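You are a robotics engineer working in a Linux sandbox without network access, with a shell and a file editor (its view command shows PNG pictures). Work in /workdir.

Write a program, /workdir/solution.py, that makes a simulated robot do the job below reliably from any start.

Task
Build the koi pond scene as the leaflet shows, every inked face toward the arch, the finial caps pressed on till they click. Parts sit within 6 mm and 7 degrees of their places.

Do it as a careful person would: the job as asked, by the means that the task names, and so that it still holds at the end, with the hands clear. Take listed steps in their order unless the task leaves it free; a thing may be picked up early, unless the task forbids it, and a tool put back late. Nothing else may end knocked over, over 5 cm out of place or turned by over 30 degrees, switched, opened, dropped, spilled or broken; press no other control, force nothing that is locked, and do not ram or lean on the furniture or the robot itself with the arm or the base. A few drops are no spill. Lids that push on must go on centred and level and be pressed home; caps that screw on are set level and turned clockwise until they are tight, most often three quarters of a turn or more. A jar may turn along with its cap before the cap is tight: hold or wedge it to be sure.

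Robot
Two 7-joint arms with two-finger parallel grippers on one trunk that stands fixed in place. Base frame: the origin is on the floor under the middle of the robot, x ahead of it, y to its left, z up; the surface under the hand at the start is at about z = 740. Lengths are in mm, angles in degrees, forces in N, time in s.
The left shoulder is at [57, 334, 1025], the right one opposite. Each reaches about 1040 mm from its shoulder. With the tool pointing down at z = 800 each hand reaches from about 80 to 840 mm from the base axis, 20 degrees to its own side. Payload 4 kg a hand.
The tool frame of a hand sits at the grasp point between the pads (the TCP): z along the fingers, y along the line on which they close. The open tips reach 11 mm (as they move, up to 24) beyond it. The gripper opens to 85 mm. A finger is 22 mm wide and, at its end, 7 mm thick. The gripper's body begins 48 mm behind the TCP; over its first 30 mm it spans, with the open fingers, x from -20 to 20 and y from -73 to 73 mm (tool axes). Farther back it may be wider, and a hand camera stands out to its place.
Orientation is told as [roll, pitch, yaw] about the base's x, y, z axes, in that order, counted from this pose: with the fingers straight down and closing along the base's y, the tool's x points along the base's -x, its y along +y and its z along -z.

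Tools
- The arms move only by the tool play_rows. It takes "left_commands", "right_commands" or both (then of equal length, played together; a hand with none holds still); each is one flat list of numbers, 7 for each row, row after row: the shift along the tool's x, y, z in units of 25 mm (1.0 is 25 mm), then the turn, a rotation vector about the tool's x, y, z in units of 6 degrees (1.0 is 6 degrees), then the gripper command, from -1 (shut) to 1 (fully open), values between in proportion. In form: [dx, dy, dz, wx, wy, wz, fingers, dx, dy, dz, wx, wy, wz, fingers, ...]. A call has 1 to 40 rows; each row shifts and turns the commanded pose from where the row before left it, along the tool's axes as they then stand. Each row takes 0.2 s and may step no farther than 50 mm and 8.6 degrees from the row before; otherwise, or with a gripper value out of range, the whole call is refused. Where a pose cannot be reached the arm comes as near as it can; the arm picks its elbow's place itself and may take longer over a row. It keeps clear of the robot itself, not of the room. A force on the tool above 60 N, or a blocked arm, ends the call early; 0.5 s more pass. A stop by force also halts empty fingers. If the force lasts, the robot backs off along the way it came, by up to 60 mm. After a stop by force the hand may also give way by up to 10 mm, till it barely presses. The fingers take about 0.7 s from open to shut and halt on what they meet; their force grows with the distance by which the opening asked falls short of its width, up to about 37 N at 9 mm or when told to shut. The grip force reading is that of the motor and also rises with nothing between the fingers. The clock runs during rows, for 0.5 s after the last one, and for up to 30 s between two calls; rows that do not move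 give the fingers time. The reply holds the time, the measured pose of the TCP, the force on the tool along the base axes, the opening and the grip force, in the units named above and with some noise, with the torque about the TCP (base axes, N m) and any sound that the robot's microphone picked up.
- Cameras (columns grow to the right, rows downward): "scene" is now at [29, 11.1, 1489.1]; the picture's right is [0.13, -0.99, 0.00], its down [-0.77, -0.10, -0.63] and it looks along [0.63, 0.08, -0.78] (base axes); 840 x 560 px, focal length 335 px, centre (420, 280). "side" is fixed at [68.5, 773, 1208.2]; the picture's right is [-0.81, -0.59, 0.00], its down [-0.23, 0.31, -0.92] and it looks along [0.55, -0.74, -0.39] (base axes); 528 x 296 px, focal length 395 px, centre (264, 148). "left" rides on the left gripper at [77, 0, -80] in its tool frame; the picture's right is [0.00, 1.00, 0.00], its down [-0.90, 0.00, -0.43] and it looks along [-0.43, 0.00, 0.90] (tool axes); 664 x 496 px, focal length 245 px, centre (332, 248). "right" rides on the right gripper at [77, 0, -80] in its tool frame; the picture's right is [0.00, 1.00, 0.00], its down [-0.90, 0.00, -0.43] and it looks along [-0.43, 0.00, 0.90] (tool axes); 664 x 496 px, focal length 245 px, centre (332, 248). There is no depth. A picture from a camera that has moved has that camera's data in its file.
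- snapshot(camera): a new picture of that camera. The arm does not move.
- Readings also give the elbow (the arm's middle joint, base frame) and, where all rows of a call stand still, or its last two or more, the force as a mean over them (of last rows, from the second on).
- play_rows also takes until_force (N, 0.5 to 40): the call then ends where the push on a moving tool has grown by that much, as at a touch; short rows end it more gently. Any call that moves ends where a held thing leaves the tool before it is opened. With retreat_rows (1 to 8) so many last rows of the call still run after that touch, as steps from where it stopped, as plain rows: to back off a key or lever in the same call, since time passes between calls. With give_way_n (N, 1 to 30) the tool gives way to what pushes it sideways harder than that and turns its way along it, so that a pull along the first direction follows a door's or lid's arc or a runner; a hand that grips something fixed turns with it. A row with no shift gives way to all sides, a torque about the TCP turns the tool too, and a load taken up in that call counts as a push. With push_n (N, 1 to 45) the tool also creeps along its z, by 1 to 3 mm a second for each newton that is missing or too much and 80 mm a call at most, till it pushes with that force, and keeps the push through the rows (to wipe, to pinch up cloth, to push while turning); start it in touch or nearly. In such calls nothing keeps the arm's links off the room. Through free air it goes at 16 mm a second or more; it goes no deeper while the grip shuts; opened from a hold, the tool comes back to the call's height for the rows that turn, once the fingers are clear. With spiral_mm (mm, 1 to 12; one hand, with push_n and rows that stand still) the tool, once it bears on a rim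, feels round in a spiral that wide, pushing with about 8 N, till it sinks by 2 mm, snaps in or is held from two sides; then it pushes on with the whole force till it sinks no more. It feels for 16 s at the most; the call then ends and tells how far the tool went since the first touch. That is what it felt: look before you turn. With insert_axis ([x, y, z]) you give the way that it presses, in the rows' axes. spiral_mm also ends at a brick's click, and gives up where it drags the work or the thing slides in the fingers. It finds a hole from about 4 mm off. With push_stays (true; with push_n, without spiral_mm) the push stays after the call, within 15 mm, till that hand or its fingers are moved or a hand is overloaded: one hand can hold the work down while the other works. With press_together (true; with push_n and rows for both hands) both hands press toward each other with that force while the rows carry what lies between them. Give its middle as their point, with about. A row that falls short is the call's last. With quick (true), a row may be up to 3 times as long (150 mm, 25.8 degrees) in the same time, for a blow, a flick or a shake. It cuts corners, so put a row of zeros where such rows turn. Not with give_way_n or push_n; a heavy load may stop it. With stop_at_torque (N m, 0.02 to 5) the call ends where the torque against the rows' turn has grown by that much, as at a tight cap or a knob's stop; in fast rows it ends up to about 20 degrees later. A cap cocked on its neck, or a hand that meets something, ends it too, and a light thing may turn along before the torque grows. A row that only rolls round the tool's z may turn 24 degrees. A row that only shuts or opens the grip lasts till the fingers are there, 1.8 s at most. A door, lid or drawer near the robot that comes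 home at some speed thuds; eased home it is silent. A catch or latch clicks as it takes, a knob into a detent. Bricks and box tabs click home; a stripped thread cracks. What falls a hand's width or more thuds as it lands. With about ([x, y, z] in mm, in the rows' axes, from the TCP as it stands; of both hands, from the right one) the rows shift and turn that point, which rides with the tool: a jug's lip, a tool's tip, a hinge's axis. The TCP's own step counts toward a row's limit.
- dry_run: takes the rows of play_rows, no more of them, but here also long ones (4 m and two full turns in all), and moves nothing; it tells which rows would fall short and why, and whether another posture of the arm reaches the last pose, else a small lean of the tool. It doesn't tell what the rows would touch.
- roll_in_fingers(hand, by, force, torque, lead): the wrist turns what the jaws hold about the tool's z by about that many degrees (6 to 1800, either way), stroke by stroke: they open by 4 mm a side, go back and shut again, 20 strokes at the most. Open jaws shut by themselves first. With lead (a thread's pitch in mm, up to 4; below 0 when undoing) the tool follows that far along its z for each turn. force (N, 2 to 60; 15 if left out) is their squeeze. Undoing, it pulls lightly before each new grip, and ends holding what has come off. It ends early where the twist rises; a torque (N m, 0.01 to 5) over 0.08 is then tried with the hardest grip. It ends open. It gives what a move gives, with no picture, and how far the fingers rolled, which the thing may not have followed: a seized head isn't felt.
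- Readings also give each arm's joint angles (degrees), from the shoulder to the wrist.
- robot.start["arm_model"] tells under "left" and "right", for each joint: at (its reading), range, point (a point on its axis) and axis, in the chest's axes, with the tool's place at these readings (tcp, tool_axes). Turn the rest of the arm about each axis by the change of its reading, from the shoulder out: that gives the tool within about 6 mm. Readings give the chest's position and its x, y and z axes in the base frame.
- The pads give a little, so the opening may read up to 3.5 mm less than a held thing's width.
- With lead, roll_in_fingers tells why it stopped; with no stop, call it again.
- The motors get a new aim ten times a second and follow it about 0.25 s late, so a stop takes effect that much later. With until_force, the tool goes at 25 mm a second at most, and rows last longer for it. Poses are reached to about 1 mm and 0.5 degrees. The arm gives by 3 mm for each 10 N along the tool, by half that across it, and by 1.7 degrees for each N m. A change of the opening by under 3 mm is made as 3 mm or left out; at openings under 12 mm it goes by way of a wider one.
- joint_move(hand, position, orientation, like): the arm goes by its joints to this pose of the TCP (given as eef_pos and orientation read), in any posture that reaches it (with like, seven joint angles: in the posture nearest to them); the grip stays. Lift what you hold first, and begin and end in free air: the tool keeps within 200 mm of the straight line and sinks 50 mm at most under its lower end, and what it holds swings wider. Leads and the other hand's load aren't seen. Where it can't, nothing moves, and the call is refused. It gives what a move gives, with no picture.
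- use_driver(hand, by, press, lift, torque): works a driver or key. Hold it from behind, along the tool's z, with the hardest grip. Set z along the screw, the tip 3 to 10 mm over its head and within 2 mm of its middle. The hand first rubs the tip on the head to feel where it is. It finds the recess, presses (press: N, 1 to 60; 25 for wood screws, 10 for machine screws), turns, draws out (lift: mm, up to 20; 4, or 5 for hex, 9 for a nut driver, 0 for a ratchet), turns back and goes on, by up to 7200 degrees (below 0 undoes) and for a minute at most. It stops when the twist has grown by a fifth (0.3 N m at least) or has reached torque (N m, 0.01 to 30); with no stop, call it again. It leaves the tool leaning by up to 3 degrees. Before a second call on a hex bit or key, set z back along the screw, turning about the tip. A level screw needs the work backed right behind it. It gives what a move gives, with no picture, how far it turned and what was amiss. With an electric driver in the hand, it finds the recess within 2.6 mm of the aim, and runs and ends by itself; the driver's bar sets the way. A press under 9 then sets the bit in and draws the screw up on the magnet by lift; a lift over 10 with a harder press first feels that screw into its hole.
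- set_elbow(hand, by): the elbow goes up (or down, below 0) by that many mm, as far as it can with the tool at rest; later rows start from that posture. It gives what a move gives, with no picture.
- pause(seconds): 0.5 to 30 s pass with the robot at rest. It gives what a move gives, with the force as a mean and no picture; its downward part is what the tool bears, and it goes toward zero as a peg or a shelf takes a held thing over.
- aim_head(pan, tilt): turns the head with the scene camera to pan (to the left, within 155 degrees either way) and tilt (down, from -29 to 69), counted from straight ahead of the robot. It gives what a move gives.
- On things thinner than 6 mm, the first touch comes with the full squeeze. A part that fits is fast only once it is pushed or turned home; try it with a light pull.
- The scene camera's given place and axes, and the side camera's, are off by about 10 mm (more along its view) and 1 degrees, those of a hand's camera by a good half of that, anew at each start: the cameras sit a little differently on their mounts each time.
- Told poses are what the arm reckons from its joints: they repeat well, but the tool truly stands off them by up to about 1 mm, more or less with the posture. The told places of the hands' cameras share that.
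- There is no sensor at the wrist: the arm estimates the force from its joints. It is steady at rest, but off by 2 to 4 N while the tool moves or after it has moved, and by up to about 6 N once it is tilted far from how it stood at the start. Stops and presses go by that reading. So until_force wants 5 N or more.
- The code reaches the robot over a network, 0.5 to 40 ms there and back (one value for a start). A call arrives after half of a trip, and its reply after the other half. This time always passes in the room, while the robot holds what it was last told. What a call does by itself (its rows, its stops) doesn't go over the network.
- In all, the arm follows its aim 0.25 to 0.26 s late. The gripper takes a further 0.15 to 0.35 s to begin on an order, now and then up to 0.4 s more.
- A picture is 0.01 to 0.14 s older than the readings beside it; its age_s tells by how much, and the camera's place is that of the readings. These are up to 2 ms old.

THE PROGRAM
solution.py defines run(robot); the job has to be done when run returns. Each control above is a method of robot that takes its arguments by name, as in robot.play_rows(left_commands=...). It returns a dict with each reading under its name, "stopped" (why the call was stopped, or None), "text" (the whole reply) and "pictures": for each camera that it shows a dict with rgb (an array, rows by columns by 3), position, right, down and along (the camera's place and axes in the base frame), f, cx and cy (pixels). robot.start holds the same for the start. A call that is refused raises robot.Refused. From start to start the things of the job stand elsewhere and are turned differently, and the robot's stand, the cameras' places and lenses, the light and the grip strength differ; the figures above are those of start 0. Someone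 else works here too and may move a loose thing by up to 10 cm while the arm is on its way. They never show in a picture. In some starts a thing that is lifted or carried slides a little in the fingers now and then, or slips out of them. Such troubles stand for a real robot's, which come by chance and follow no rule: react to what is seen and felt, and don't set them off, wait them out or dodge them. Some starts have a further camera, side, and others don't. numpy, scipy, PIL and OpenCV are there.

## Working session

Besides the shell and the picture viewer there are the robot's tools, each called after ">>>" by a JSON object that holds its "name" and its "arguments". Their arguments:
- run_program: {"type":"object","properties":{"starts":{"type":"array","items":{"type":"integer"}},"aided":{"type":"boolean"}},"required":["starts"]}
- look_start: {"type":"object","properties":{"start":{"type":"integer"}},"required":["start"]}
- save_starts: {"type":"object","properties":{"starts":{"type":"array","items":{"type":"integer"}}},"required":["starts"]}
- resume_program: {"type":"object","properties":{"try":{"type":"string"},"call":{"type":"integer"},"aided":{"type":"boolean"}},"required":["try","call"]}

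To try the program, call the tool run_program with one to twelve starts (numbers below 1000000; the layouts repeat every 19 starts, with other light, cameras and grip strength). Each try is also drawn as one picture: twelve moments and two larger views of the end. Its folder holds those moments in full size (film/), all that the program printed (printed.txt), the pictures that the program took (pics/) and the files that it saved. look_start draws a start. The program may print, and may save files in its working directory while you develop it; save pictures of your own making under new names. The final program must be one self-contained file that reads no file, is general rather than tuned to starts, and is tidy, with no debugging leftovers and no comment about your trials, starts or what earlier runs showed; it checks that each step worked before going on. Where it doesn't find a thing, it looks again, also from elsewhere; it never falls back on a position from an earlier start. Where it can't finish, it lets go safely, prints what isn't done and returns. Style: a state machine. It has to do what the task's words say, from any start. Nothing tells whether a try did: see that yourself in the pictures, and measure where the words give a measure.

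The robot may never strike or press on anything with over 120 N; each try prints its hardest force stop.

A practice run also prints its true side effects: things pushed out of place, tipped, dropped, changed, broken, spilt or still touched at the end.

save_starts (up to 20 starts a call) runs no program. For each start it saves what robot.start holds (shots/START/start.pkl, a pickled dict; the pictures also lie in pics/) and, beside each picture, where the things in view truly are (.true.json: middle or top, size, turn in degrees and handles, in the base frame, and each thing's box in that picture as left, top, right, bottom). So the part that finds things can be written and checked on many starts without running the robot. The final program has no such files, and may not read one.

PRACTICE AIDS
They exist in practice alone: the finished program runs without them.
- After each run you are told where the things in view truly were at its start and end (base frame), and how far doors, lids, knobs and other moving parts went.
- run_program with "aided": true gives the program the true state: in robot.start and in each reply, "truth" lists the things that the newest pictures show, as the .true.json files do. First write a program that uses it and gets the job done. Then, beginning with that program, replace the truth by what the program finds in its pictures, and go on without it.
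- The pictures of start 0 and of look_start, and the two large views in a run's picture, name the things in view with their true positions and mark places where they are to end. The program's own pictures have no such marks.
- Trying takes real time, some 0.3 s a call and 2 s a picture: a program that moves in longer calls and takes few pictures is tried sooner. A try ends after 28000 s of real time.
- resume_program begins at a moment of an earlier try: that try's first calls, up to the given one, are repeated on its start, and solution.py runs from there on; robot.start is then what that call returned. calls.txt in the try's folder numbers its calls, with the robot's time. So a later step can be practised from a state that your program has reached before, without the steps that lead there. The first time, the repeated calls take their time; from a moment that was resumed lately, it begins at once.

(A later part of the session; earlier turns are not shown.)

```bash
cd /workdir; cat src/e_scene.py
```

```text
# ---------------------------------------------------------------- the scene

class Scene:
    """What is known of the things on the table."""

    def __init__(self, rig):
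        self.rig, self.parts = rig, kit()
        self.racks = {}                       # for each side, the rack's frame and its box there
        self.leaflet = shift(130, -200, MAT[0, 2]) @ spin(y=29), 70   # its right foot in the base's frame, and how far off that may be
        self.held = self.holder = None
        self.grasp = self.width = None        # the tool's pose in the held part's frame, and the opening
        self.setbacks = 0                     # with this grasp
        rig.tracker.hidden = self.sight()

    @property
    def base(self):
        return self.rig.tracker.base

    @property
    def top(self):
        return self.base[2, 3]

    def ground(self, X):
        """The height of the mat or of the table under each point."""
        if not self.rig.tracker.placed:
            return -np.inf
        X = put(inv(self.base), X)[..., :2]
        return self.top + np.where(((X > MAT[0, :2]) & (X < MAT[1, :2])).all(-1), MAT[1, 2], MAT[0, 2])

    @property
    def boards(self):
        return [(self.base, np.array([(-0.5, -0.5, -1), (0.5, 0.5, 0)]) * BASE_SIZE), *self.racks.values()]

    def pose(self, part):
        if part is self.held:
            return self.holder.pose @ inv(self.grasp)
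        return self.base @ part.seat if part.seated else part.seen

    def take(self, part, arm, grasp):
        self.held, self.holder, self.grasp, self.width, self.setbacks = part, arm, grasp, arm.opening, 0

    def check_hold(self):
        part = self.held
        if part and self.holder.opening < max(0.4 * self.width, 1):
            part.lose(put(self.pose(part), part.model.middle))
            self.held = self.holder = None
            raise Trouble(f'the {part.name} slipped out')

    def known(self, but=None):
        return [(part, self.pose(part)) for part in self.parts if part is not but and self.pose(part) is not None]

    def sight(self, of=None, floor=-np.inf):
        """A test for the points that lie below a floor or are hidden in a picture by anything but one part."""
        def hidden(view, X):
            result = X[:, 2] < floor - 0.5
            for undo, boxes in view.hands + [(inv(T), box[None] + [[1.5], [-1.5]]) for T, box in self.boards if of]:
                result |= boxes_hide(boxes, put(undo, view.eye), put(undo, X))
            for part, pose in self.known(but=of):
                result |= part.model.hides(put(inv(pose), view.eye), put(inv(pose), X))
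            return result
        return hidden

    def taken(self, view, part):
        """The pixels of the other known parts that are coloured like this one."""
        mask = np.zeros(view.rgb.shape[:2], np.uint8)
        for other, pose in self.known(but=part):
            if likeness(np.array(other.model.ink), part.model.ink) > 0.2:
                for pixel in view.project(put(pose, other.shown.cloud)):
                    cv2.circle(mask, np.int32(pixel.clip(-99, 9999)), 4, 1, -1)
        return mask > 0

    def note_slot(self, part):
        """Notes where a part stands in its rack, which is taken to reach a little beyond the tabs in it."""
        part.tab = put(part.seen, part.model.cloud[part.model.cloud[:, 2] < -1] * (0, 1, 0))
        tabs = put(inv(self.base), np.vstack([other.tab for other in self.parts if other.side == part.side]))[:, :2]
        rim = (20, 20 if part.side > 0 else 14)
        self.racks[part.side] = self.base, np.array([[*tabs.min(0) - rim, -BASE_SIZE[2]], [*tabs.max(0) + rim, -RACK]])

    def obstacles(self, but=None):
        """Points on everything but the ground, the hands and the held part."""
        if not self.rig.tracker.placed:
            return np.zeros((1, 3))
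        foot, more = self.leaflet
        leaflet = put(self.base @ foot, mesh(-4, span(-more, 420 + more, 9), span(0, 310, 9)))
        rim = put(self.base, trace(np.c_[mesh(*MAT.T[:2])[[0, 1, 3, 2, 0]], np.full(5, MAT[1, 2] - 2)], 5)[0])
        parts = [put(pose, part.model.cloud) for part, pose in self.known(but) if part is not self.held]
        return np.vstack([leaflet, rim, put(self.base, box_cloud(CLUTTER, 18.0)), *(put(T, box_cloud(box, 6.0)) for T, box in self.boards), *parts])


class Clearance:
    """Tells how far a hand with these openings stays from the things about it.

    If its arm is named, its load and the other hand count too.
    """
    AMPLE = 30.0

    def __init__(self, scene, openings, arm=None, but=None):
        self.points, self.ground, self.load = scene.obstacles(but), scene.ground, None
        self.boxes = np.vstack([hand_boxes(opening) for opening in np.atleast_1d(openings)])
        self.corners = np.vstack([mesh(*box.T) for box in self.boxes])
        if arm:
            other = scene.rig.other(arm)
            theirs = [put(other.pose, hand_cloud(other.opening, 15.0, 8))]
            if scene.holder is other:
                theirs += [theirs[0] - (0, 0, 30), put(scene.pose(scene.held), scene.held.model.cloud)]
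            self.points = np.vstack([self.points, *theirs])
        if arm and scene.holder is arm:
            cloud = scene.held.model.cloud
            self.load, self.tree = put(inv(scene.grasp), cloud[::len(cloud) // 400 + 1]), cKDTree(self.points)

    def __call__(self, T):
        corners = put(T, self.corners)
        gap = min(box_gap(self.boxes, put(inv(T), self.points), self.AMPLE), (corners[:, 2] - self.ground(corners)).min() + 2.5)
        if self.load is not None:
            load = put(T, self.load)
            gap = min(gap, (load[:, 2] - self.ground(load)).min(), self.tree.query(load, distance_upper_bound=self.AMPLE)[0].min())
        return gap


def along(path):
    """Closely spaced poses on straight lines through a path's poses."""
    for A, B in zip(path, path[1:]):
        distance, angle = apart(A, B)
        for t in np.linspace(0, 1, int(distance / 9 + angle / 4) + 2):
            yield between(A, B, t)


class Pilot:
    """Leads the hands round the things of the scene."""
    MARGIN = 14.0
    VARIANTS = sorted(((norm(v / (45, 10, 17)), v) for v in mesh((-30, 0, 30, 60, 100), (-16, -8, 0, 8, 16, 25, 35), span(-60, 60, 15))),
                      key=lambda variant: variant[0])     # of a camera's distance, elevation and azimuth, with their costs

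    def __init__(self, scene):
        self.scene = scene

    def routes(self, arm, start, goal, gap):
        """Ways that go up, across and down again, the best first."""
        tight = [max(0, self.MARGIN - gap(T)) for T in (start, goal)]
        found, best = [], -np.inf
        for rise, corner in itertools.product((0, 15, 30, 50, 75, 105, 140, 180, 230), (None, 0, 1)):
            cost = 0.05 * rise + (corner is not None)
            if self.MARGIN - cost < best - 1.5:
                continue
            level = min(start[2, 3], goal[2, 3]) + rise
            across = [shift(z=max(0, level - T[2, 3])) @ T for T in (start, goal)]
            if corner is not None:
                legs = np.abs(goal[:2, 3] - start[:2, 3])
                if legs.min() < 10:
                    continue
                across.insert(1, between(*across, legs[corner] / legs.sum()))
                across[1][corner, 3], across[1][1 - corner, 3] = goal[corner, 3], start[1 - corner, 3]
            checks = itertools.chain(((T, 0, 10) for T in along(across)), ((T, tight[0], 0) for T in along([start, across[0]])),
                                     ((T, tight[1], 0) for T in along([goal, across[-1]])))
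            least = self.MARGIN
            for T, excuse, sag in checks:
                least = min(least, gap(T) + excuse, gap(shift(z=-sag) @ T) + 3 if sag else least)
                if least < 2.5 or least - cost < best - 1.5 or arm.slack(T) < min(0, arm.slack(start)) - 2:
                    break
            else:
                best = max(best, least - cost)
                path = [start, *across, goal]
                found.append((least - cost, [B for A, B in zip(path, path[1:]) if max(apart(A, B)) > 0.5]))
        return [path for _, path in sorted(found, key=lambda route: -route[0])]

    @staticmethod
    def way_out(T, gap):
        """The nearest pose, beside this one or back along the fingers, from which the hand can rise."""
        least = min(gap(T) - 2, 5)
        asides = (frame(distance * way) @ T for distance in (0, 25, 50, 90) for way in (-T[:3, 2], *turn(mesh(0, 0, span(0, 315, 45)))[:, 0]))
        return next((aside for aside in asides if all(gap(P) > least for P in along([T, aside, shift(z=180) @ aside]))), T)

    def route(self, arm, goal, opening, then=()):
        """The best way to a pose that the arm can follow from its present posture, with some further poses; or None."""
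        gap = Clearance(self.scene, opening, arm)
        if gap(goal) < -3:
            return None
        paths = self.routes(arm, arm.pose, goal, gap)
        if not paths:
            start, end = self.way_out(arm.pose, gap), self.way_out(goal, gap)
            paths = [[start, *path, goal] for path in self.routes(arm, start, end, gap)]
        return next((path for path in paths[:2] if arm.can_go([*path, goal, *then])), None)

    def reach(self, arm, goals, opening, then=()):
        """Goes to the first of some poses to which there is a way; False if there is none."""
        for _ in range(3):
            goal, path = next(((T, path) for T in goals for path in [self.route(arm, T, opening, then)] if path is not None), (None, None))
            if path is None:
                break
            if self.scene.holder is not arm and opening < arm.width:
                arm.width = opening
            for T in path:
                step = np.clip(apart(arm.pose, T)[0] / 4, 8, 30 if self.scene.holder is arm else 45)
                arrived = arm.go(T, step=step)
                self.scene.check_hold()
                if not arrived:
                    break
            else:
                arm.raise_elbow()
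                return True
            if self.scene.rig.state['stopped'] and 'left the tool' not in self.scene.rig.state['stopped']:
                goals = [T for T in goals if T is not goal]
        return False

    def lay_by(self, arm, orientation=spin(y=-10) @ DOWN):
        """A pose high on the arm's own side, with the tool turned as given; a load stays well over the table."""
        x, y, z = self.scene.base[:3, 3] if self.scene.rig.tracker.placed else (600, 0, 770)
        T = frame((0, 0, z + 320), orientation[:3, :3])
        if self.scene.holder is arm:
            return shift(min(x - 90, 520), arm.side * max(250, arm.side * y + 220), -60) @ T
        return shift(np.clip(x - 200, 330, 420), arm.side * max(380, arm.side * y + 300)) @ frame(-put(T, (0, 0, -WRIST / 3)) * (1, 1, 0)) @ T

    def withdraw(self, arm):
        """Rises into free air; False if there is no way."""
        home, now = self.lay_by(arm), arm.pose
        if now[2, 3] > home[2, 3] - 70 and self.scene.holder is not arm or norm((now - home)[:3, 3]) < 20:
            return True
        turns = [between(now, home, t) for t in (0, 0.3, 0.6, 1)]
        return self.reach(arm, [self.lay_by(arm, T) for T in turns] + [frame((*now[:2, 3], home[2, 3] - 60), T[:3, :3]) for T in turns], arm.opening)

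    def unroll(self, arm, goal):
        """Rolls the hand in free air, if the last joint is far from where it has to be at a pose."""
        wanted = arm.best_posture(goal)[0][6]
        if arm.wound or abs(wanted - arm.read('joint angles')[6]) < 120 or not self.withdraw(arm):
            return False
        roll = (np.clip(wanted, -140, 140) - arm.read('joint angles')[6]) * np.sign(arm.joints()[1][6] @ arm.pose[:3, 2])
        done = all(arm.go(arm.pose @ spin(z=roll / 2)) for _ in range(2))
        self.scene.check_hold()
        return done

    def unwind(self, arm, goal):
        """Takes up, in free air, a posture from which a pose is easy to reach."""
        if not self.withdraw(arm):
            return False
        like, ease = arm.best_posture(goal)
        starts = [(T, *arm.posture(T, like)) for T in (self.lay_by(arm, spin(z=yaw * arm.side) @ goal) for yaw in (0, 25, 50, 75))]
        starts.sort(key=lambda option: 0.1 * norm((option[1] - like)[4:]) - min(option[2], 25))
        done = any(min(ease, margin) > 2 and arm.swing(start, q) for start, q, margin in starts)
        self.scene.check_hold()
        return done

    def park(self, arm):
        """Takes a free hand out of the way; False if it is there already or cannot go."""
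        home = self.lay_by(arm)
        if self.scene.holder is arm or apart(arm.pose, home)[0] < 40:
            return False
        return self.reach(arm, [home], arm.opening) or self.unwind(arm, home)

    def make_room(self, arm, *poses):
        """Parks the other hand if it is in the way of a hand at these poses."""
        other = self.scene.rig.other(arm)
        theirs, mine = cKDTree(put(other.pose, hand_cloud(other.opening, 20.0))), hand_cloud(30, 20.0)
        if min(theirs.query(put(T, mine))[0].min() for T in poses) < 35:
            self.park(other)

    def travel(self, arm, goals, opening=None, then=()):
        """Like reach, but if need be the other hand makes way and the arm changes its posture."""
        opening = arm.opening if opening is None else opening
        steps = (lambda: True, lambda: self.park(self.scene.rig.other(arm)),
                 lambda: self.unroll(arm, goals[0]), lambda: self.unwind(arm, goals[0]))
        return bool(goals) and any(step() and self.reach(arm, goals, opening, then) for step in steps)

    def viewpoints(self, arm, point, spot, subject):
        """Free tool poses from which the camera faces a point and little of the subject is hidden, the best first."""
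        gap, yaw = Clearance(self.scene, np.arange(OPEN, min(arm.opening, OPEN) - 12, -25).clip(0), arm), turn_of(self.scene.base)[2]
        other, hidden, found = self.scene.rig.other(arm), self.scene.sight(subject), []
        X = np.array([point]) if subject is None else put(self.scene.pose(subject), subject.shown.cloud[::7])
        for cost, variant in self.VARIANTS:
            T = looking(point, *(spot + variant + (0, 0, yaw)))
            if arm.slack(T) > 8 and gap(T) > 12:
                eye = SimpleNamespace(eye=put(T, CAMERA[:3, 3]), hands=[(inv(other.pose), hand_boxes(other.opening))])
                found.append((cost + 5 * hidden(eye, X).mean() * (subject is not None) - min(arm.slack(T), 40) / 60, T))
            if len(found) > 11:
                break
        return [T for _, T in sorted(found, key=lambda option: option[0])]

    def watch(self, arm, point, spot, subject=None):
        """A picture of a point from about the given distance, elevation and azimuth; or None."""
        poses = self.viewpoints(arm, point, spot, subject)
        if not any(max(apart(arm.pose, T)) < 6 for T in poses[:2]) and not self.travel(arm, poses[:5]):
            return None
        if arm.width < OPEN - 3:
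            arm.grip(OPEN)
        return arm.look()


def backed(T, hold, distance):
    """The tool's pose that far before it gets to a hold: from above for the usual holds, else along the fingers."""
    way = unit((0, 0, 1) - T[2, 1] * T[:3, 1]) if hold.kind == 'usual' else -T[:3, 2]
    return frame(distance * way) @ T


class Planner:
    """Chooses the hands and the holds for one part.

    An option is its worth, what is to be done, and the arms with the poses that they would have to take.
    """

    def __init__(self, scene, part):
        self.scene, self.part = scene, part
        self.room = functools.cache(lambda opening: Clearance(scene, opening, but=part))
        self.chance = np.random.default_rng(part.failures)
        self.eases = {}

    def ease(self, arm, T):
        """From 0 downward, how well an arm can take a pose, and how unlike it is to those that have failed."""
        key = arm.name, T.tobytes()
        if key not in self.eases:
            q, margin = arm.best_posture(T)
            failed = sum(np.exp(-norm(np.array(apart(T, pose)) / 40) ** 2) for other, pose in self.part.shunned if other is arm)
            self.eases[key] = min(margin, 30) / 10 - 3 - 0.02 * norm((q - EASY)[4:6]) - 5 * failed if margin > 2 else -np.inf
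        return self.eases[key]

    def best(self, options):
        """What the best option says to do, or None; after failures, others get their turn."""
        doubt, most, best = min(0.3 * self.part.failures, 2), -np.inf, None
        for worth, choice, stands in sorted(((worth + self.chance.normal(0, doubt), *rest) for worth, *rest in options), key=lambda option: -option[0]):
            if worth < most or len(self.eases) > 400:
                break
            for arm, T in stands:
                worth += self.ease(arm, T) if worth > most else 0
            if worth > most:
                most, best = worth, choice
        return best

    def seatings(self, arm, hold):
        """The options for the turn at the seat with a hold."""
        part, options = self.part, []
        for about in part.turns if hold.kind in ('usual', 'faces') else ():
            place = self.scene.base @ part.seat @ spin(z=about) @ shift(z=5) @ hold.pose
            slack = min(arm.slack(place), arm.slack(shift(z=part.depth + 15) @ place))
            if slack > 0 and place[2, 2] < 0.05 and place[1, 2] * arm.side < 0.2:
                room = self.room(part.width + 9)(place)
                if room > (-2 if hold.kind == 'usual' else 2):
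                    options.append((min(room, 7) + min(slack, 30) / 6 - abs(about + 75 * arm.side) / 50, about, [(arm, place)]))
        return options

    def pickings(self, pose, arm, hold):
        """The options for taking the part with a hold: its pose, and how far off centre the fingers come."""
        part, options = self.part, []
        room = self.room(min(round(hold.width + part.spare), OPEN))
        aside = min(part.spare, OPEN - hold.width) / 2 - 2
        for twin, offset in itertools.product(part.twins(pose), (0, aside, -aside) if part.strayed or len(part.rests) else (0,)):
            T = twin @ hold.pose @ shift(y=offset)
            slack = min(arm.slack(T), arm.slack(backed(T, hold, 35))) if T[2, 2] < -0.3 else -1
            gap = room(T) if slack > 0 else -1
            if gap > 0.5 and (hold.kind == 'usual' or room(backed(T, hold, 20)) > 0.5):
                worth = min(gap, 6) + min(slack, 30) / 6 - hold.cost - 1.5 * (offset != 0) - 3 * (1 + T[2, 2]) * (hold.kind != 'usual')
                options.append((worth, (twin, offset), [(arm, T)]))
        return options

    def takings(self, pose, usual):
        """The options for taking the part; unless only the usual ones are asked for, it may need another grip later."""
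        options = []
        for arm in self.scene.rig.arms:
            for hold in self.part.usual_holds(arm) + ([] if usual else self.part.other_holds):
                pickings = self.pickings(pose, arm, hold)
                seatings = self.seatings(arm, hold) + [(0, None, [])] * (not usual) if pickings else []
                options += [(first + second, (arm, hold, *how), there + here) for first, how, here in pickings for second, _, there in seatings]
        return options

    def taking(self, pose):
        """The arm, the hold, the part's pose and the fingers' offset with which to take the part; or None."""
        untroubled = not (self.part.strayed or self.part.shunned)
        return untroubled and self.best(self.takings(pose, True)) or self.best(self.takings(pose, False))

    def passings(self):
        """The options for the free hand's hold on the part in the other; each with its pose in the part's frame."""
        scene, part, options = self.scene, self.part, []
        taker, theirs = scene.rig.other(scene.holder), put(scene.grasp, hand_cloud(min(scene.width + 12, OPEN), 9.0))
        for twin, hold in itertools.product(part.twins(np.eye(4)), part.usual_holds(taker) + part.other_holds):
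            T = twin @ hold.pose
            if hold.kind in ('usual', 'faces') and -0.87 < T[:3, 2] @ scene.grasp[:3, 2] < 0.6:
                gap = box_gap(hand_boxes(hold.width + 22), put(inv(T), theirs), 22)
                if gap > 6:
                    options += [(gap / 3 - hold.cost + worth, (hold, T), stands) for worth, _, stands in self.seatings(taker, hold) + [(0, None, [])]]
        return sorted(options, key=lambda option: -option[0])

    def meetings(self, poses):
        """The options for handing the part over; `poses(T)` tells where it may be for the free hand's pose T in its frame."""
        scene, giver, options = self.scene, self.scene.holder, []
        taker, free = scene.rig.other(giver), self.room(self.part.width + 22)
        for worth, (hold, T), stands in self.passings():
            for cost, pose in poses(T):
                mine, theirs = pose @ scene.grasp, pose @ T
                if min(giver.slack(mine), taker.slack(theirs), taker.slack(theirs @ shift(z=-60))) > 10 and min(free(mine), free(theirs)) > 15:
                    options.append((worth - cost, (hold, T, pose), stands + [(giver, mine), (taker, theirs)]))
            if len(options) > 150:
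                break
        return options

    def meeting(self):
        """The free hand's hold, its pose in the part's frame, and a pose for the part in the air between the arms."""
        scene, side = self.scene, self.scene.holder.side

        def poses(T):
            given = [scene.grasp[:3, 2], T[:3, 2]]
            angle = np.degrees(np.arccos(given[0] @ given[1]))
            lean = np.clip(angle - 10, 45, 90)
            R = Rotation.align_vectors([turn((-side * a, 0, 0))[:, 2] * -1 for a in (lean, lean - angle)], given)[0].as_matrix()
            for height, yaw in mesh((150, 210, 270), (0, 30)):
                spot = (np.clip(scene.base[0, 3] - 60, 450, 560), scene.base[1, 3] / 2, scene.top + height)
                yield height / 100, frame(spot, turn((0, 0, side * yaw)) @ R) @ frame(-self.part.model.middle)
        return self.best(self.meetings(poses))

    def resting(self):
        """A free place on the mat for the held part, if possible one from which it can be taken in the usual way."""
        scene, part, arm, options = self.scene, self.part, self.scene.holder, []
        R = next((R for R in (*part.rests[:1], *part.rests[-1:]) if (R @ scene.grasp[:3, 2])[2] < -0.7), scene.pose(part)[:3, :3])
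        lowest = np.vstack([part.model.cloud, put(scene.grasp, hand_cloud(scene.width, 20.0))])
        others, room = cKDTree(scene.obstacles(part)), self.room(min(round(scene.width + part.spare), OPEN))
        usual = [(taker, hold, self.seatings(taker, hold)) for taker in scene.rig.arms for hold in part.usual_holds(taker)]
        for x, y, yaw in mesh(-140, span(-280, 120, 80), span(0, 330, 30)):
            pose = frame(put(scene.base, (x, y, 0)), turn((0, 0, yaw)) @ R) @ frame(-part.model.middle)
            pose[2, 3] += scene.top + MAT[1, 2] - put(pose, lowest)[:, 2].min()
            T, free = pose @ scene.grasp, others.query(put(pose, part.model.cloud))[0].min()
            if arm.slack(T) > 10 and free > 5 and room(T) > -1:
                worth = (min(free, 30) + room(shift(z=50) @ T)) / 3
                options.append((worth, pose, [(arm, T)]))
                options += [(worth + 10 + first + second, pose, there + here + [(arm, T)]) for taker, hold, seatings in usual if seatings
                            for first, _, here in self.pickings(pose, taker, hold)[:1] for second, _, there in seatings]
        return self.best(options)
```

```bash
cd /workdir; cat src/d_parts.py src/f_eyes.py
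```

```text
# ---------------------------------------------------------------- the kit
# A standing part's frame has its origin in the middle of the tab, level with the top of the board
# that it stands in; x points away from its inked face, y to the left and z up.

TAB = 13.5                                    # how deep the parts stand in their holes
RACK = 3.0                                    # how much lower the racks' tops are than the base's
MAT = np.array([(-185, -370, -29), (115, 345, -20.0)])   # the plate under the kit, as a box in the base's frame
CLUTTER = np.array([(40, -700, -29), (400, -460, 65.0)])  # where other things may stand, likewise
POST_TOP, PEG_TOP = 115.0, 140.0
BEAM_SIZE = np.array([22.0, 244.0, 16.0])
CAP_RADIUS = 9.7


def mirrored(points):
    return [(-y, z) for y, z in points[::-1]]


def oval(y, z, a, b, start, end):
    return [(y + a * np.cos(t), z + b * np.sin(t)) for t in np.radians(span(start, end, 15))]


def rings(*levels):
    return [(x, y, z) for radius, z in levels for x, y in oval(0, 0, radius, radius, 0, 345)]


def foot(width, tab):
    """A lower edge, from left to right in y, with its tab."""
    side = [(tab / 2 - 1, -TAB), (tab / 2, 3 - TAB), (tab / 2, 0), (width / 2, 0)]
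    return mirrored(side) + side


def sky():
    return Flat('beige', [('beige', foot(172, 120) + oval(0, 100, 86, 25.5, 0, 180) + [(-86, 0)])],
                [('sun', oval(-18.5, 93.5, 19, 19, 30, 360))])


def wave(ink, height, scallops):
    crest = [(86 - 172 * t / scallops, height - 10 * abs(np.sin(np.pi * t))) for t in span(0, scallops, 0.125)]
    return Flat(ink, [(ink, crest[-1:] + foot(172, 120) + crest[:1]), (None, crest)], [(ink, [(y, z - 2.8) for y, z in crest])])


def pebbles():
    ys = span(-80.5, 80.5, 2.3)[::-1]
    tops = [12 + (13 if k % 2 else 10.5) * np.sqrt(np.clip(1 - ((ys - 22 * (k - 3)) / 14.5) ** 2, 0, 1)) for k in range(7)]
    return Flat('grey', [('grey', foot(159, 120) + list(zip(ys, np.max(tops, 0))) + [(-79.5, 0)])])


def koi(ink, fins, rise, facing):
    body = [(5, 42.9), (14, 44.1), (22, 46.6), (27, 50.1), (28.3, 54.3), (27.4, 58.2), (23, 61.6), (17.4, 63.3), (10.8, 63.7), (4, 63.2)]
    lines = [(ink, body), (fins, [(4, 63.2), (-7.2, 64.6), (-7.9, 55.4)]), (ink, [(-7.9, 55.4), (-17.9, 43.2)]),
             (fins, [(-17.9, 43.2), (-29.2, 42.9), (-23.4, 37.4), (-20.9, 27.1), (-16.7, 37.1)]),
             (ink, [(-16.7, 37.1), (-11.4, 40.1), (-5, 41.9)])]
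    lines = [(name, [(y, z + rise) for y, z in line]) for name, line in lines]
    lines += [('stalk', [(-5, 41.9 + rise), (-5, 9.5), (-10, 0)]), (ink, foot(20, 16)), ('stalk', [(10, 0), (5, 9.5), (5, 42.9 + rise)])]
    spots = [(fins, oval(y, z + rise, 3.7, 3.7, 0, 360)) for y, z in ((9.7, 58), (-3.8, 53.5))]
    if facing < 0:
        lines, spots = ([(name, mirrored(line)) for name, line in some[::-1]] for some in (lines, spots))
    return Flat(ink, lines, spots)


def lily():
    petals = [(4, 21), (10.3, 20), (17.3, 23.2), (22, 30.8), (13.4, 31.7), (13.7, 40.8), (5.3, 37.2), (0, 45.8)]
    stem = [(10, 0), (4, 8), (4, 21)]
    return Flat('pink', [('pink', foot(20, 16)), ('reed', stem), ('pink', petals + mirrored(petals[:-1])), ('reed', mirrored(stem))])


def reed():
    blades = [(15.3, 59), (17.6, 86), (5.3, 49), (4.7, 67), (0, 108.5), (-4.9, 67), (-5.9, 58), (-17.4, 94), (-15.7, 63.5), (-11, 0)]
    return Flat('reed', [('reed', foot(22, 16) + blades)])


def post(bottom):
    peg = rings(*[(3.75, z) for z in span(POST_TOP, PEG_TOP - 2, 7)], (2.4, PEG_TOP))
    return Solid(('lacquer', mesh((-7, 7), (-7, 7), (bottom, POST_TOP))), ('peg', peg))


def beam():
    return Solid(('lacquer', mesh((-0.5, 0.5), (-0.5, 0.5), (0, 1)) * BEAM_SIZE))


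def cap():
    return Finial(('gold', rings((CAP_RADIUS, 0), (CAP_RADIUS, 7), (CAP_RADIUS, 14), (4, 20))), ('gold', rings((4, 20), (0.7, 26))))


def leaflet_corner():
    """The leaflet's lower right corner, with its drawing of the scene from above."""
    return Flat('white', [(None, [(0, 0), (160, 0), (160, 90), (0, 90), (0, 0)])],
                [('peg', [(152.8, 22), (152.8, 80.5), (68.7, 80.5), (68.7, 22)]), ('red', [(66.5, 21.5), (66.5, 12.5), (155.3, 12.5), (155.3, 21.5)])])


# A hold is the tool's pose in a part's frame, with the width between the fingers and what speaks against it.
# Its kind is 'usual', 'faces' or 'edges', or 'aside' if it serves only to move the part.
Hold = collections.namedtuple('Hold', 'pose width cost kind')


def pinch(y, z, lean, side):
    """The tool's pose with its fingertips at (0, y, z), closing along x and leaning toward one side."""
    return shift(0, y, z) @ spin(x=-side * lean) @ spin(z=90 * side) @ DOWN @ shift(z=-TIP)


def face_holds(cloud, closing, kind):
    """Holds from all round on the two faces that lie across the y axis of the rotation `closing`."""
    across = cloud @ closing[:, 1]
    width, boxes = np.ptp(across), hand_boxes(np.ptp(across) + 8)
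    for angle in range(0, 360, 15):
        R = closing @ turn((0, angle, 0))
        X = cloud @ R
        face = X[across > across.max() - 0.1]
        for x, depth in mesh(span(face[:, 0].min(), face[:, 0].max(), 7), (11, 20, 31)):
            strip = face[np.abs(face[:, 0] - x) < 11]
            tips = np.array([x, across.max() - width / 2, strip[:, 2].min() + depth])
            pad = strip[strip[:, 2] < tips[2]]
            if len(pad) > 8 and box_gap(boxes, X - tips + (0, 0, TIP), 4) > 3:
                cost = 2 + max(0, 26 - len(pad)) / 6 + norm(pad.mean(0) - face.mean(0)) / 35
                yield Hold(frame(R @ tips, R) @ shift(z=-TIP), width, cost, kind)


def edge_holds(polygon):
    """Holds on two opposite edges of a board, from either face; the fingertips are level with that face."""
    rim = np.vstack([polygon, trace(polygon, 1.0)[0]])
    for roll, side in mesh((0, 90, 180, 270), (90, -90)):
        R = turn((roll, 0, 0)) @ turn((0, side, 0))
        x, y, _ = (rim @ R).T
        for centre in span(x.min() - 6, x.max() + 6, 3):
            pad, wider = np.abs(x - centre) < 11, np.abs(x - centre) < 13.5
            low, high = y[pad].min(), y[pad].max()
            one, other = x[pad & (y < low + 0.6)], x[pad & (y > high - 0.6)]
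            skew = max(one.min() - other.max(), other.min() - one.max())
            if 7 < high - low < OPEN - 7 and skew < 0.12 * (high - low) and np.ptp(y[wider]) < high - low + 1.5:
                cost = 3 + abs(centre - x.mean()) / 30 + (high - low) / 60 - min(max(np.ptp(one), np.ptp(other)), 20) / 10
                yield Hold(frame(R @ (centre, (low + high) / 2, -Flat.HALF), R) @ shift(z=-tip_at(high - low)), high - low, cost, 'edges')


class Part:
    """A part of the kit and its seat in the base's frame.

    A subclass tells how thick it is between the fingers and how much wider they open, how deep it goes in,
    how it may be held, from where it is watched at its seat and along which axes it may slide in the grip.
    """
    stage = 0                                 # the parts of earlier stages have to be in before it
    side = 0                                  # of the base, on which its rack stands
    tab = np.zeros((0, 3))                    # points on its tab as it stood in the rack
    turns = (0,)                              # about z, which make no difference at the seat
    rests = ()                                # how it lies when it is unpacked
    shown = None                              # its looks in the rack, if they differ
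    sure = 0.45                               # the score from which it counts as found where it may be anywhere

    def __init__(self, name, model, seat, hole=None):
        self.name, self.model, self.seat, self.hole = name, model, seat, hole
        self.shown = self.shown or model
        self.seen = None                      # its pose when it was last seen
        self.near = None                      # where to look for it when it is lost
        self.haunts = []                      # where to look after that
        self.strayed = False                  # whether it may lie any way up
        self.seated = False
        self.failures = 0
        self.shunned = []                     # the arms and their poses with which something went wrong

    def twins(self, pose):
        """The poses that cannot be told from this one."""
        return [pose]

    def lose(self, near):
        self.seen, self.near, self.strayed, self.seated, self.shown = None, near, True, False, self.model


class Cutout(Part):
    """A flat part that waits in a rack on one side of the base."""
    width, spare, depth, spots = 3.0, 17, TAB, [(225, 30, 0)]
    play = np.array([0, 3, 3, 3, 0, 0])

    def __init__(self, name, model, hole, side, hold, leans):
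        """It is held at the point `hold` of its face; the tool's lean lies between two, the first of them the better."""
        super().__init__(name, model, shift(*HOLES[hole][:2]), hole)
        self.side, self.hold, self.leans = side, hold, np.linspace(*leans, abs(leans[1] - leans[0]) // 4 + 1)

    def attitudes(self):
        return attitudes(12, span(0, 348, 12)) @ turn((0, -90, 0))

    def usual_holds(self, arm):
        return [Hold(pinch(*self.hold, lean, arm.side), self.width, 0.12 * k, 'usual') for k, lean in enumerate(self.leans) if arm.side == self.side]

    def other_holds(self):
        return [hold for side in (90, -90) for hold in face_holds(self.model.cloud, turn((0, 0, side)), 'faces')] + list(edge_holds(self.model.polygon))


class Post(Cutout):
    stage, width, spots = 1, 14.0, [(230, 30, 0)]
    play = np.array([0.2, 3, 3, 3, 0, 0])
    shown = post(0)

    def attitudes(self):
        return attitudes(8, (0, 30, 60))

    def twins(self, pose):
        return [pose @ spin(z=angle) for angle in ((0, 90, 180, 270) if self.strayed else (0,))]

    def other_holds(self):
        return list(face_holds(self.model.cloud, turn((0, 0, 90)), 'faces'))


class Beam(Part):
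    stage, width, spare, depth, spots = 2, BEAM_SIZE[0], 14, PEG_TOP - POST_TOP, [(260, 15, -35), (260, 15, 35)]
    play = np.array([1, 3, 3, 2, 0, 0.4])
    rests = turn(mesh(0, 0, span(-90, 85, 5)))

    def attitudes(self):
        return attitudes(6, (0, 90)) @ turn((90, 0, 0))

    def twins(self, pose):
        return [pose @ spin(z=angle) @ over for angle in (0, 180) for over in (np.eye(4), shift(z=BEAM_SIZE[2]) @ spin(y=180))]

    def usual_holds(self, arm):
        return [Hold(pinch(0, 2.5 + 11 * np.sin(np.radians(lean)), lean, arm.side), self.width, 0.12 * k, 'usual') for k, lean in enumerate((10, 20, 0))]

    def other_holds(self):
        return [*face_holds(self.model.cloud, turn((0, 0, 90)), 'faces'), *face_holds(self.model.cloud, turn((90, 0, 0)), 'aside')]


class Cap(Part):
    stage, width, spare, depth, spots = 3, 2 * CAP_RADIUS, 9, PEG_TOP - POST_TOP - BEAM_SIZE[2], []
    play = np.array([0.5, 0.5, 3, 0, 0, 0])
    turns, sure = range(-180, 180, 15), 0.65
    rests = np.vstack([turn(mesh(0, 0, span(0, 345, 15) if tilt else 0)) @ turn((0, tilt, 0)) for tilt in Finial.TILTS])

    def attitudes(self):
        return np.vstack([self.rests, attitudes(22.5, (0,))])

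    def twins(self, pose):
        """Its x axis points as far down as it can, unless it stands upright."""
        down = np.degrees(np.arctan2(-pose[2, 1], -pose[2, 0]))
        return [pose @ spin(z=angle) for angle in (range(0, 360, 30) if pose[2, 2] > 0.8 else (down,))]

    def usual_holds(self, arm):
        """Across the cap, leaning toward its point, which faces the hand's camera."""
        return [Hold(shift(CAP_RADIUS - 1.5 - 11 * np.sin(np.radians(lean)), 0, 2 + 11 * np.cos(np.radians(lean))) @ spin(y=lean + 90) @ spin(z=180) @ shift(z=-TIP),
                     self.width, 0.12 * k, 'usual') for k, lean in enumerate((20, 28, 12, 4, 35, 90, 65))]

    @property
    def other_holds(self):
        """For a cap that lies awkwardly: from above and all round, best across its axis; it may stick out of the fingers."""
        pose, holds = spin(y=np.degrees(np.arccos(np.clip(self.seen[2, 2], -1, 1)))) @ shift(z=-Finial.HEART), []
        floor = put(pose, self.model.cloud)[:, 2].min()
        for yaw, lean, aside in mesh(0 if pose[2, 2] > 0.8 else span(0, 345, 15), (0, 25, -25), (0, 6, -6, 12, -12)):
            T = spin(z=yaw) @ shift(aside, 0, floor + 1.5 + 11 * abs(np.sin(np.radians(lean)))) @ DOWN @ spin(y=lean)
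            x, y, z = put(inv(T) @ pose, self.model.cloud).T
            y = y[(np.abs(x) < 11) & (z < 0)]
            if len(y) > 20 and np.ptp(y) > 17:
                cost = 1 + min(5 * abs(T[:3, 1] @ pose[:3, 2]), 4) + abs(aside) / 6 + abs(lean) / 20
                holds.append(Hold(inv(pose) @ T @ shift(0, (y.min() + y.max()) / 2, -TIP), np.ptp(y), cost, 'aside'))
        return holds


def kit():
    """The parts in the leaflet's order."""
    reeds, lilies, posts, caps = reed(), lily(), post(-TAB), cap()
    return [Cutout('left reed', reeds, 5, -1, (0, 58), (25, 57)),
            Cutout('right reed', reeds, 6, -1, (0, 62), (4, 32)),
            Cutout('sky', sky(), 0, 1, (8, 98), (20, 44)),
            Cutout('blue wave', wave('blue', 70, 4), 1, 1, (75, 35), (60, 48)),
            Cutout('orange koi', koi('orange', 'white', 18, -1), 7, -1, (0, 66), (12, 48)),
            Cutout('white koi', koi('white', 'sun', 18, 1), 8, -1, (0, 66), (4, 36)),
            Cutout('teal wave', wave('teal', 52.5, 5), 2, 1, (70, 28), (54, 46)),
            Cutout('yellow koi', koi('yellow', 'white', 0, -1), 9, -1, (0, 48), (12, 48)),
            Cutout('red koi', koi('red', 'white', 0, 1), 10, -1, (0, 48), (4, 36)),
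            Cutout('green wave', wave('green', 36.5, 6), 3, 1, (0, 21), (2, 14)),
            Cutout('left lily', lilies, 11, -1, (0, 27), (8, 40)),
            Cutout('right lily', lilies, 12, -1, (0, 27), (4, 36)),
            Cutout('pebbles', pebbles(), 4, 1, (62, 9), (24, 40)),
            Post('left post', posts, 13, -1, (0, 80), (12, 48)),
            Post('right post', posts, 14, -1, (0, 80), (4, 28)),
            Beam('beam', beam(), shift(SOCKETS[0][0], 0, POST_TOP)),
            Cap('left cap', caps, shift(*SOCKETS[0], POST_TOP + BEAM_SIZE[2])),
            Cap('right cap', caps, shift(*SOCKETS[1], POST_TOP + BEAM_SIZE[2]))]


# ---------------------------------------------------------------- looking for things

FOUND = 0.38                                  # the score from which a match counts
ANY_WAY = np.full(6, 4.0)                     # how a loose thing may be moved for a closer fit
ON_GROUND = np.array([3, 3, 0, 0, 0, 3.0])    # the same if it lies at a known height


class Scout:
    """Finds the base and the parts with the hands' cameras."""
    RACK_VIEWS = [(-10, 250, (330, 45, 0)), (60, 280, (230, 50, -10)), (20, 250, (300, 35, 20)), (-50, 250, (300, 55, -20)), (0, 300, (420, 50, 0))]
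    GROUND_VIEWS = [(-150, -120, (330, 65, 0)), (130, -250, (300, 75, 0)), (-150, 150, (330, 65, 0)), (-120, -380, (330, 70, 0)),
                    (0, -130, (280, 80, 0)), (0, 140, (280, 80, 0)), (50, -420, (330, 70, 0)), (0, 400, (330, 70, 0))]

    def __init__(self, scene, pilot):
        self.scene, self.pilot, self.rig = scene, pilot, scene.rig

    def look_at(self, point, spots, subject=None):
        """Pictures of a point from the free hand on its side."""
        arm = self.rig.left if put(inv(self.scene.base), point)[1] > 60 else self.rig.right
        poses = [looking(point, *spot) for spot in spots]
        if self.scene.holder is arm or min(arm.slack(T) for T in poses) < min(self.rig.other(arm).slack(T) for T in poses) - 150:
            arm = self.rig.other(arm)
        self.pilot.make_room(arm, *poses)
        return [view for view in (self.pilot.watch(arm, point, spot, subject) for spot in spots) if view]

    def seek(self, views, part, turns, low, high, free=ANY_WAY):
        """The part's pose within a region, as Model.sweep takes it, or None."""
        hidden = self.scene.sight(part)
        body = part.model.cloud[part.model.cloud[:, 2] > 2]
        for pose, score in part.model.seek(views, turns, low, high, free, hidden, [self.scene.taken(view, part) for view in views]):
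            if score > part.sure and all(box_gap(box[None], put(inv(T) @ pose, body), 0) > -5 for T, box in self.scene.boards):
                return part.model.faced(views, pose, hidden)
        return None

    def scan_rack(self, side):
        """Finds the parts that stand in the rack on one side of the base."""
        parts = [part for part in self.scene.parts if part.side == side and self.scene.pose(part) is None]
        for x, y, spot in self.RACK_VIEWS:
            if all(part.seen is not None for part in parts):
                break
            for view, part in itertools.product(self.look_at(put(self.scene.base, (x, y * side, 35)), [spot]), parts[::-1]):
                if part.seen is None:
                    part.seen = self.find_standing(view, part)
        found = [part for part in parts if part.seen is not None]
        for first, second in itertools.combinations(found, 2):
            if first.model is second.model and first.seen[1, 3] > second.seen[1, 3]:
                first.seen, second.seen = second.seen, first.seen     # the outer twin goes to the far seat
        for part in found:
            self.scene.note_slot(part)

    def find_standing(self, view, part):
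        """Where a part stands in its rack, or None."""
        taken = cKDTree([pose[:3, 3] for _, pose in self.scene.known()] or [(0, 0, 0)])
        batches = [self.scene.base @ twist(mesh(x + span(-45, 45, 2.5), part.side * (y + span(-45, 45, 2.5)), -RACK, 0, 0, 0))
                   for x in (-160, -70, 20, 110) for y in (175, 265, 355)]
        batches = [poses[taken.query(poses[:, :3, 3])[0] > 35] for poses in batches]
        pose, score = part.shown.match([view], batches, np.array([3, 3, 0, 0, 0, 0]), self.scene.sight(part, self.scene.top - RACK))
        return pose if score > FOUND else None

    def scan_ground(self, views):
        """Looks for the beam and the caps from one place after the other, till all are known."""
        for x, y, spot in views:
            parts = [part for part in self.scene.parts if len(part.rests) and self.scene.pose(part) is None]
            point = put(self.scene.base, (x, y, -BASE_SIZE[2]))
            for view, part in itertools.product(self.look_at(point, [spot]) if parts else (), parts):
                reach = np.array([150, 230, 0]) + part.model.size / 2 * np.array([1, 1, 0])
                part.seen = self.seek([view], part, part.rests, point - reach, point + reach, ON_GROUND)

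    def find_leaflet(self):
        """Measures where the leaflet stands; till then the hands keep far from it."""
        base, corner = self.scene.base, leaflet_corner()
        batches = [base @ twist(mesh(span(115, 230, 2), span(-310, -80, 2), MAT[0, 2], 0, 0, yaw)) @ spin(y=30) for yaw in span(-9, 9, 3)]
        for view in self.look_at(put(base, (160, -180, 0)), [(300, 72, 0)]):
            pose, score = corner.match([view], batches, np.array([1, 3, 1, 0.2, 0.2, 1]), lambda view, X: np.zeros(len(X), bool))
            if score > 0.5:
                self.scene.leaflet = inv(base) @ pose, 4

    def find_again(self, view, part, reach):
        """Looks for a part within some mm of where it was last seen, at the same height; True if it is there."""
        loose, R, steps = part.strayed or len(part.rests), part.seen[:3, :3], span(-reach, reach, 1.5)
        free = ON_GROUND * (1, 1, 1, 1, 1, 1 if loose else 0.1)
        rise = 0 if loose else self.scene.top - RACK - part.seen[2, 3]
        pose, score = part.shown.match([view], [twist(mesh(steps, steps, rise, 0, 0, 0)) @ part.seen], np.r_[free[:3] @ R ** 2, free[3:] @ R ** 2],
                                       self.scene.sight(part, -np.inf if loose else self.scene.top - RACK))
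        if score > FOUND:
            part.seen = pose
        return score > FOUND

    def find_in_rack(self, part):
        """Takes a close look at a part in its rack; True if it is there."""
        spots = (220, 45, 0), (250, 55, -25 * part.side)
        there = any(self.find_again(view, part, 15) for spot in spots for view in self.look_at(put(part.seen, part.model.middle), [spot], part))
        if there:
            self.scene.note_slot(part)
        return there

    def find_loose(self, part, point):
        """The pose of a part that lies, leans or stands about a point, or None."""
        distance, ground = np.clip(part.model.size + 170, 200, 280), self.scene.top + MAT[0, 2]
        spots = [(distance, 82, 0), (distance, 52, 55), (distance, 35, 0), (distance, 52, -55)][:4 if part.strayed else 2]
        views = self.look_at(np.r_[point[:2], ground + (40 if part.strayed else 15)], spots)
        reach = 100 + part.model.size / 2
        if len(views) < 2:
            return None
        for low, high in ((-2, 60), (60, 170)) if part.strayed else ((-1, 11),):
            pose = self.seek(views, part, part.attitudes() if part.strayed else part.rests, np.r_[point[:2] - reach, ground + low],
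                             np.r_[point[:2] + reach, ground + high], ANY_WAY if part.strayed else ON_GROUND + (0, 0, 3, 0, 0, 0))
            if pose is not None:
                return pose
        return None

    def haunts(self, near):
        """Points about which a lost part may lie, the likeliest first."""
        base = self.scene.base
        around = put(inv(base), near) + np.array([(-70, 0, 0), (-40, 140, 0), (-40, -140, 0), (90, 0, 0)])
        around[:, 0] = around[:, 0].clip(-190, 130)
        return [*put(base, around), *sorted(put(base, mesh((-140, 60), span(-450, 450, 180), 0)), key=lambda point: norm(point - near))]

    def find_seated(self, view, part):
        """Where a picture shows the part at its seat, or None."""
        seat, hidden = self.scene.base @ part.seat, self.scene.sight(part, self.scene.top)
        low, high = (part.model.match([view], [seat @ twist(mesh(0, span(-3, 3, 1.5), heights, 0, 0, 0))], part.play, hidden)
                     for heights in (0, span(4, 14, 2)))
        pose, score = high if high[1] > low[1] + 0.15 else low
        return pose if score > FOUND else None

    def gauge(self, views, least):
        """Measures how far the held part has slid between the fingers; False if no match gets the least score."""
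        part, tool, hidden = self.scene.held, self.scene.holder.pose, self.scene.sight(self.scene.held, self.scene.top)
        pad = shift(z=TIP - 8)
        step, found = np.clip(200 / part.model.size, 1, 5), []
        for far, wide, bonus in (4.5, 3 * step, 0.04), (18, 24, 0):
            slides = span(-far, far, 1.5 if far < 5 else 2)
            batches = [tool @ pad @ twist(mesh(slides, 0, slides, 0, roll, 0)) @ inv(self.scene.grasp @ pad) for roll in span(-wide, wide, step)]
            pose, score = part.model.match(views, batches, part.play, hidden)
            found.append((score + bonus, pose))
            if score > FOUND + 0.1:
                break
        score, pose = max(found, key=lambda match: match[0])
        if score > least:
            self.scene.grasp = inv(part.model.faced(views, pose, hidden) if part.strayed else pose) @ tool
        return score > least

    def gauge_afresh(self, views):
        """Measures how the held part sits in the fingers, however it may have tipped."""
        part, tool = self.scene.held, self.scene.holder.pose
        pose = self.scene.pose(part)
        X = put(pose, part.model.cloud)
        turns = turn(mesh(*[(-10, 0, 10)] * 3))[:, None] @ turn(np.outer(span(-75, 75, 15), tool[:3, 1])) @ pose[:3, :3]
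        margin = part.model.size / 2
        pose = self.seek(views, part, turns.reshape(-1, 3, 3), X.min(0) - margin, np.r_[X.max(0)[:2] + margin, X[:, 2].min() + 40])
        if pose is None:
            raise Trouble(f'the {part.name} is not seen in the fingers')
        self.scene.grasp = inv(pose) @ tool
```

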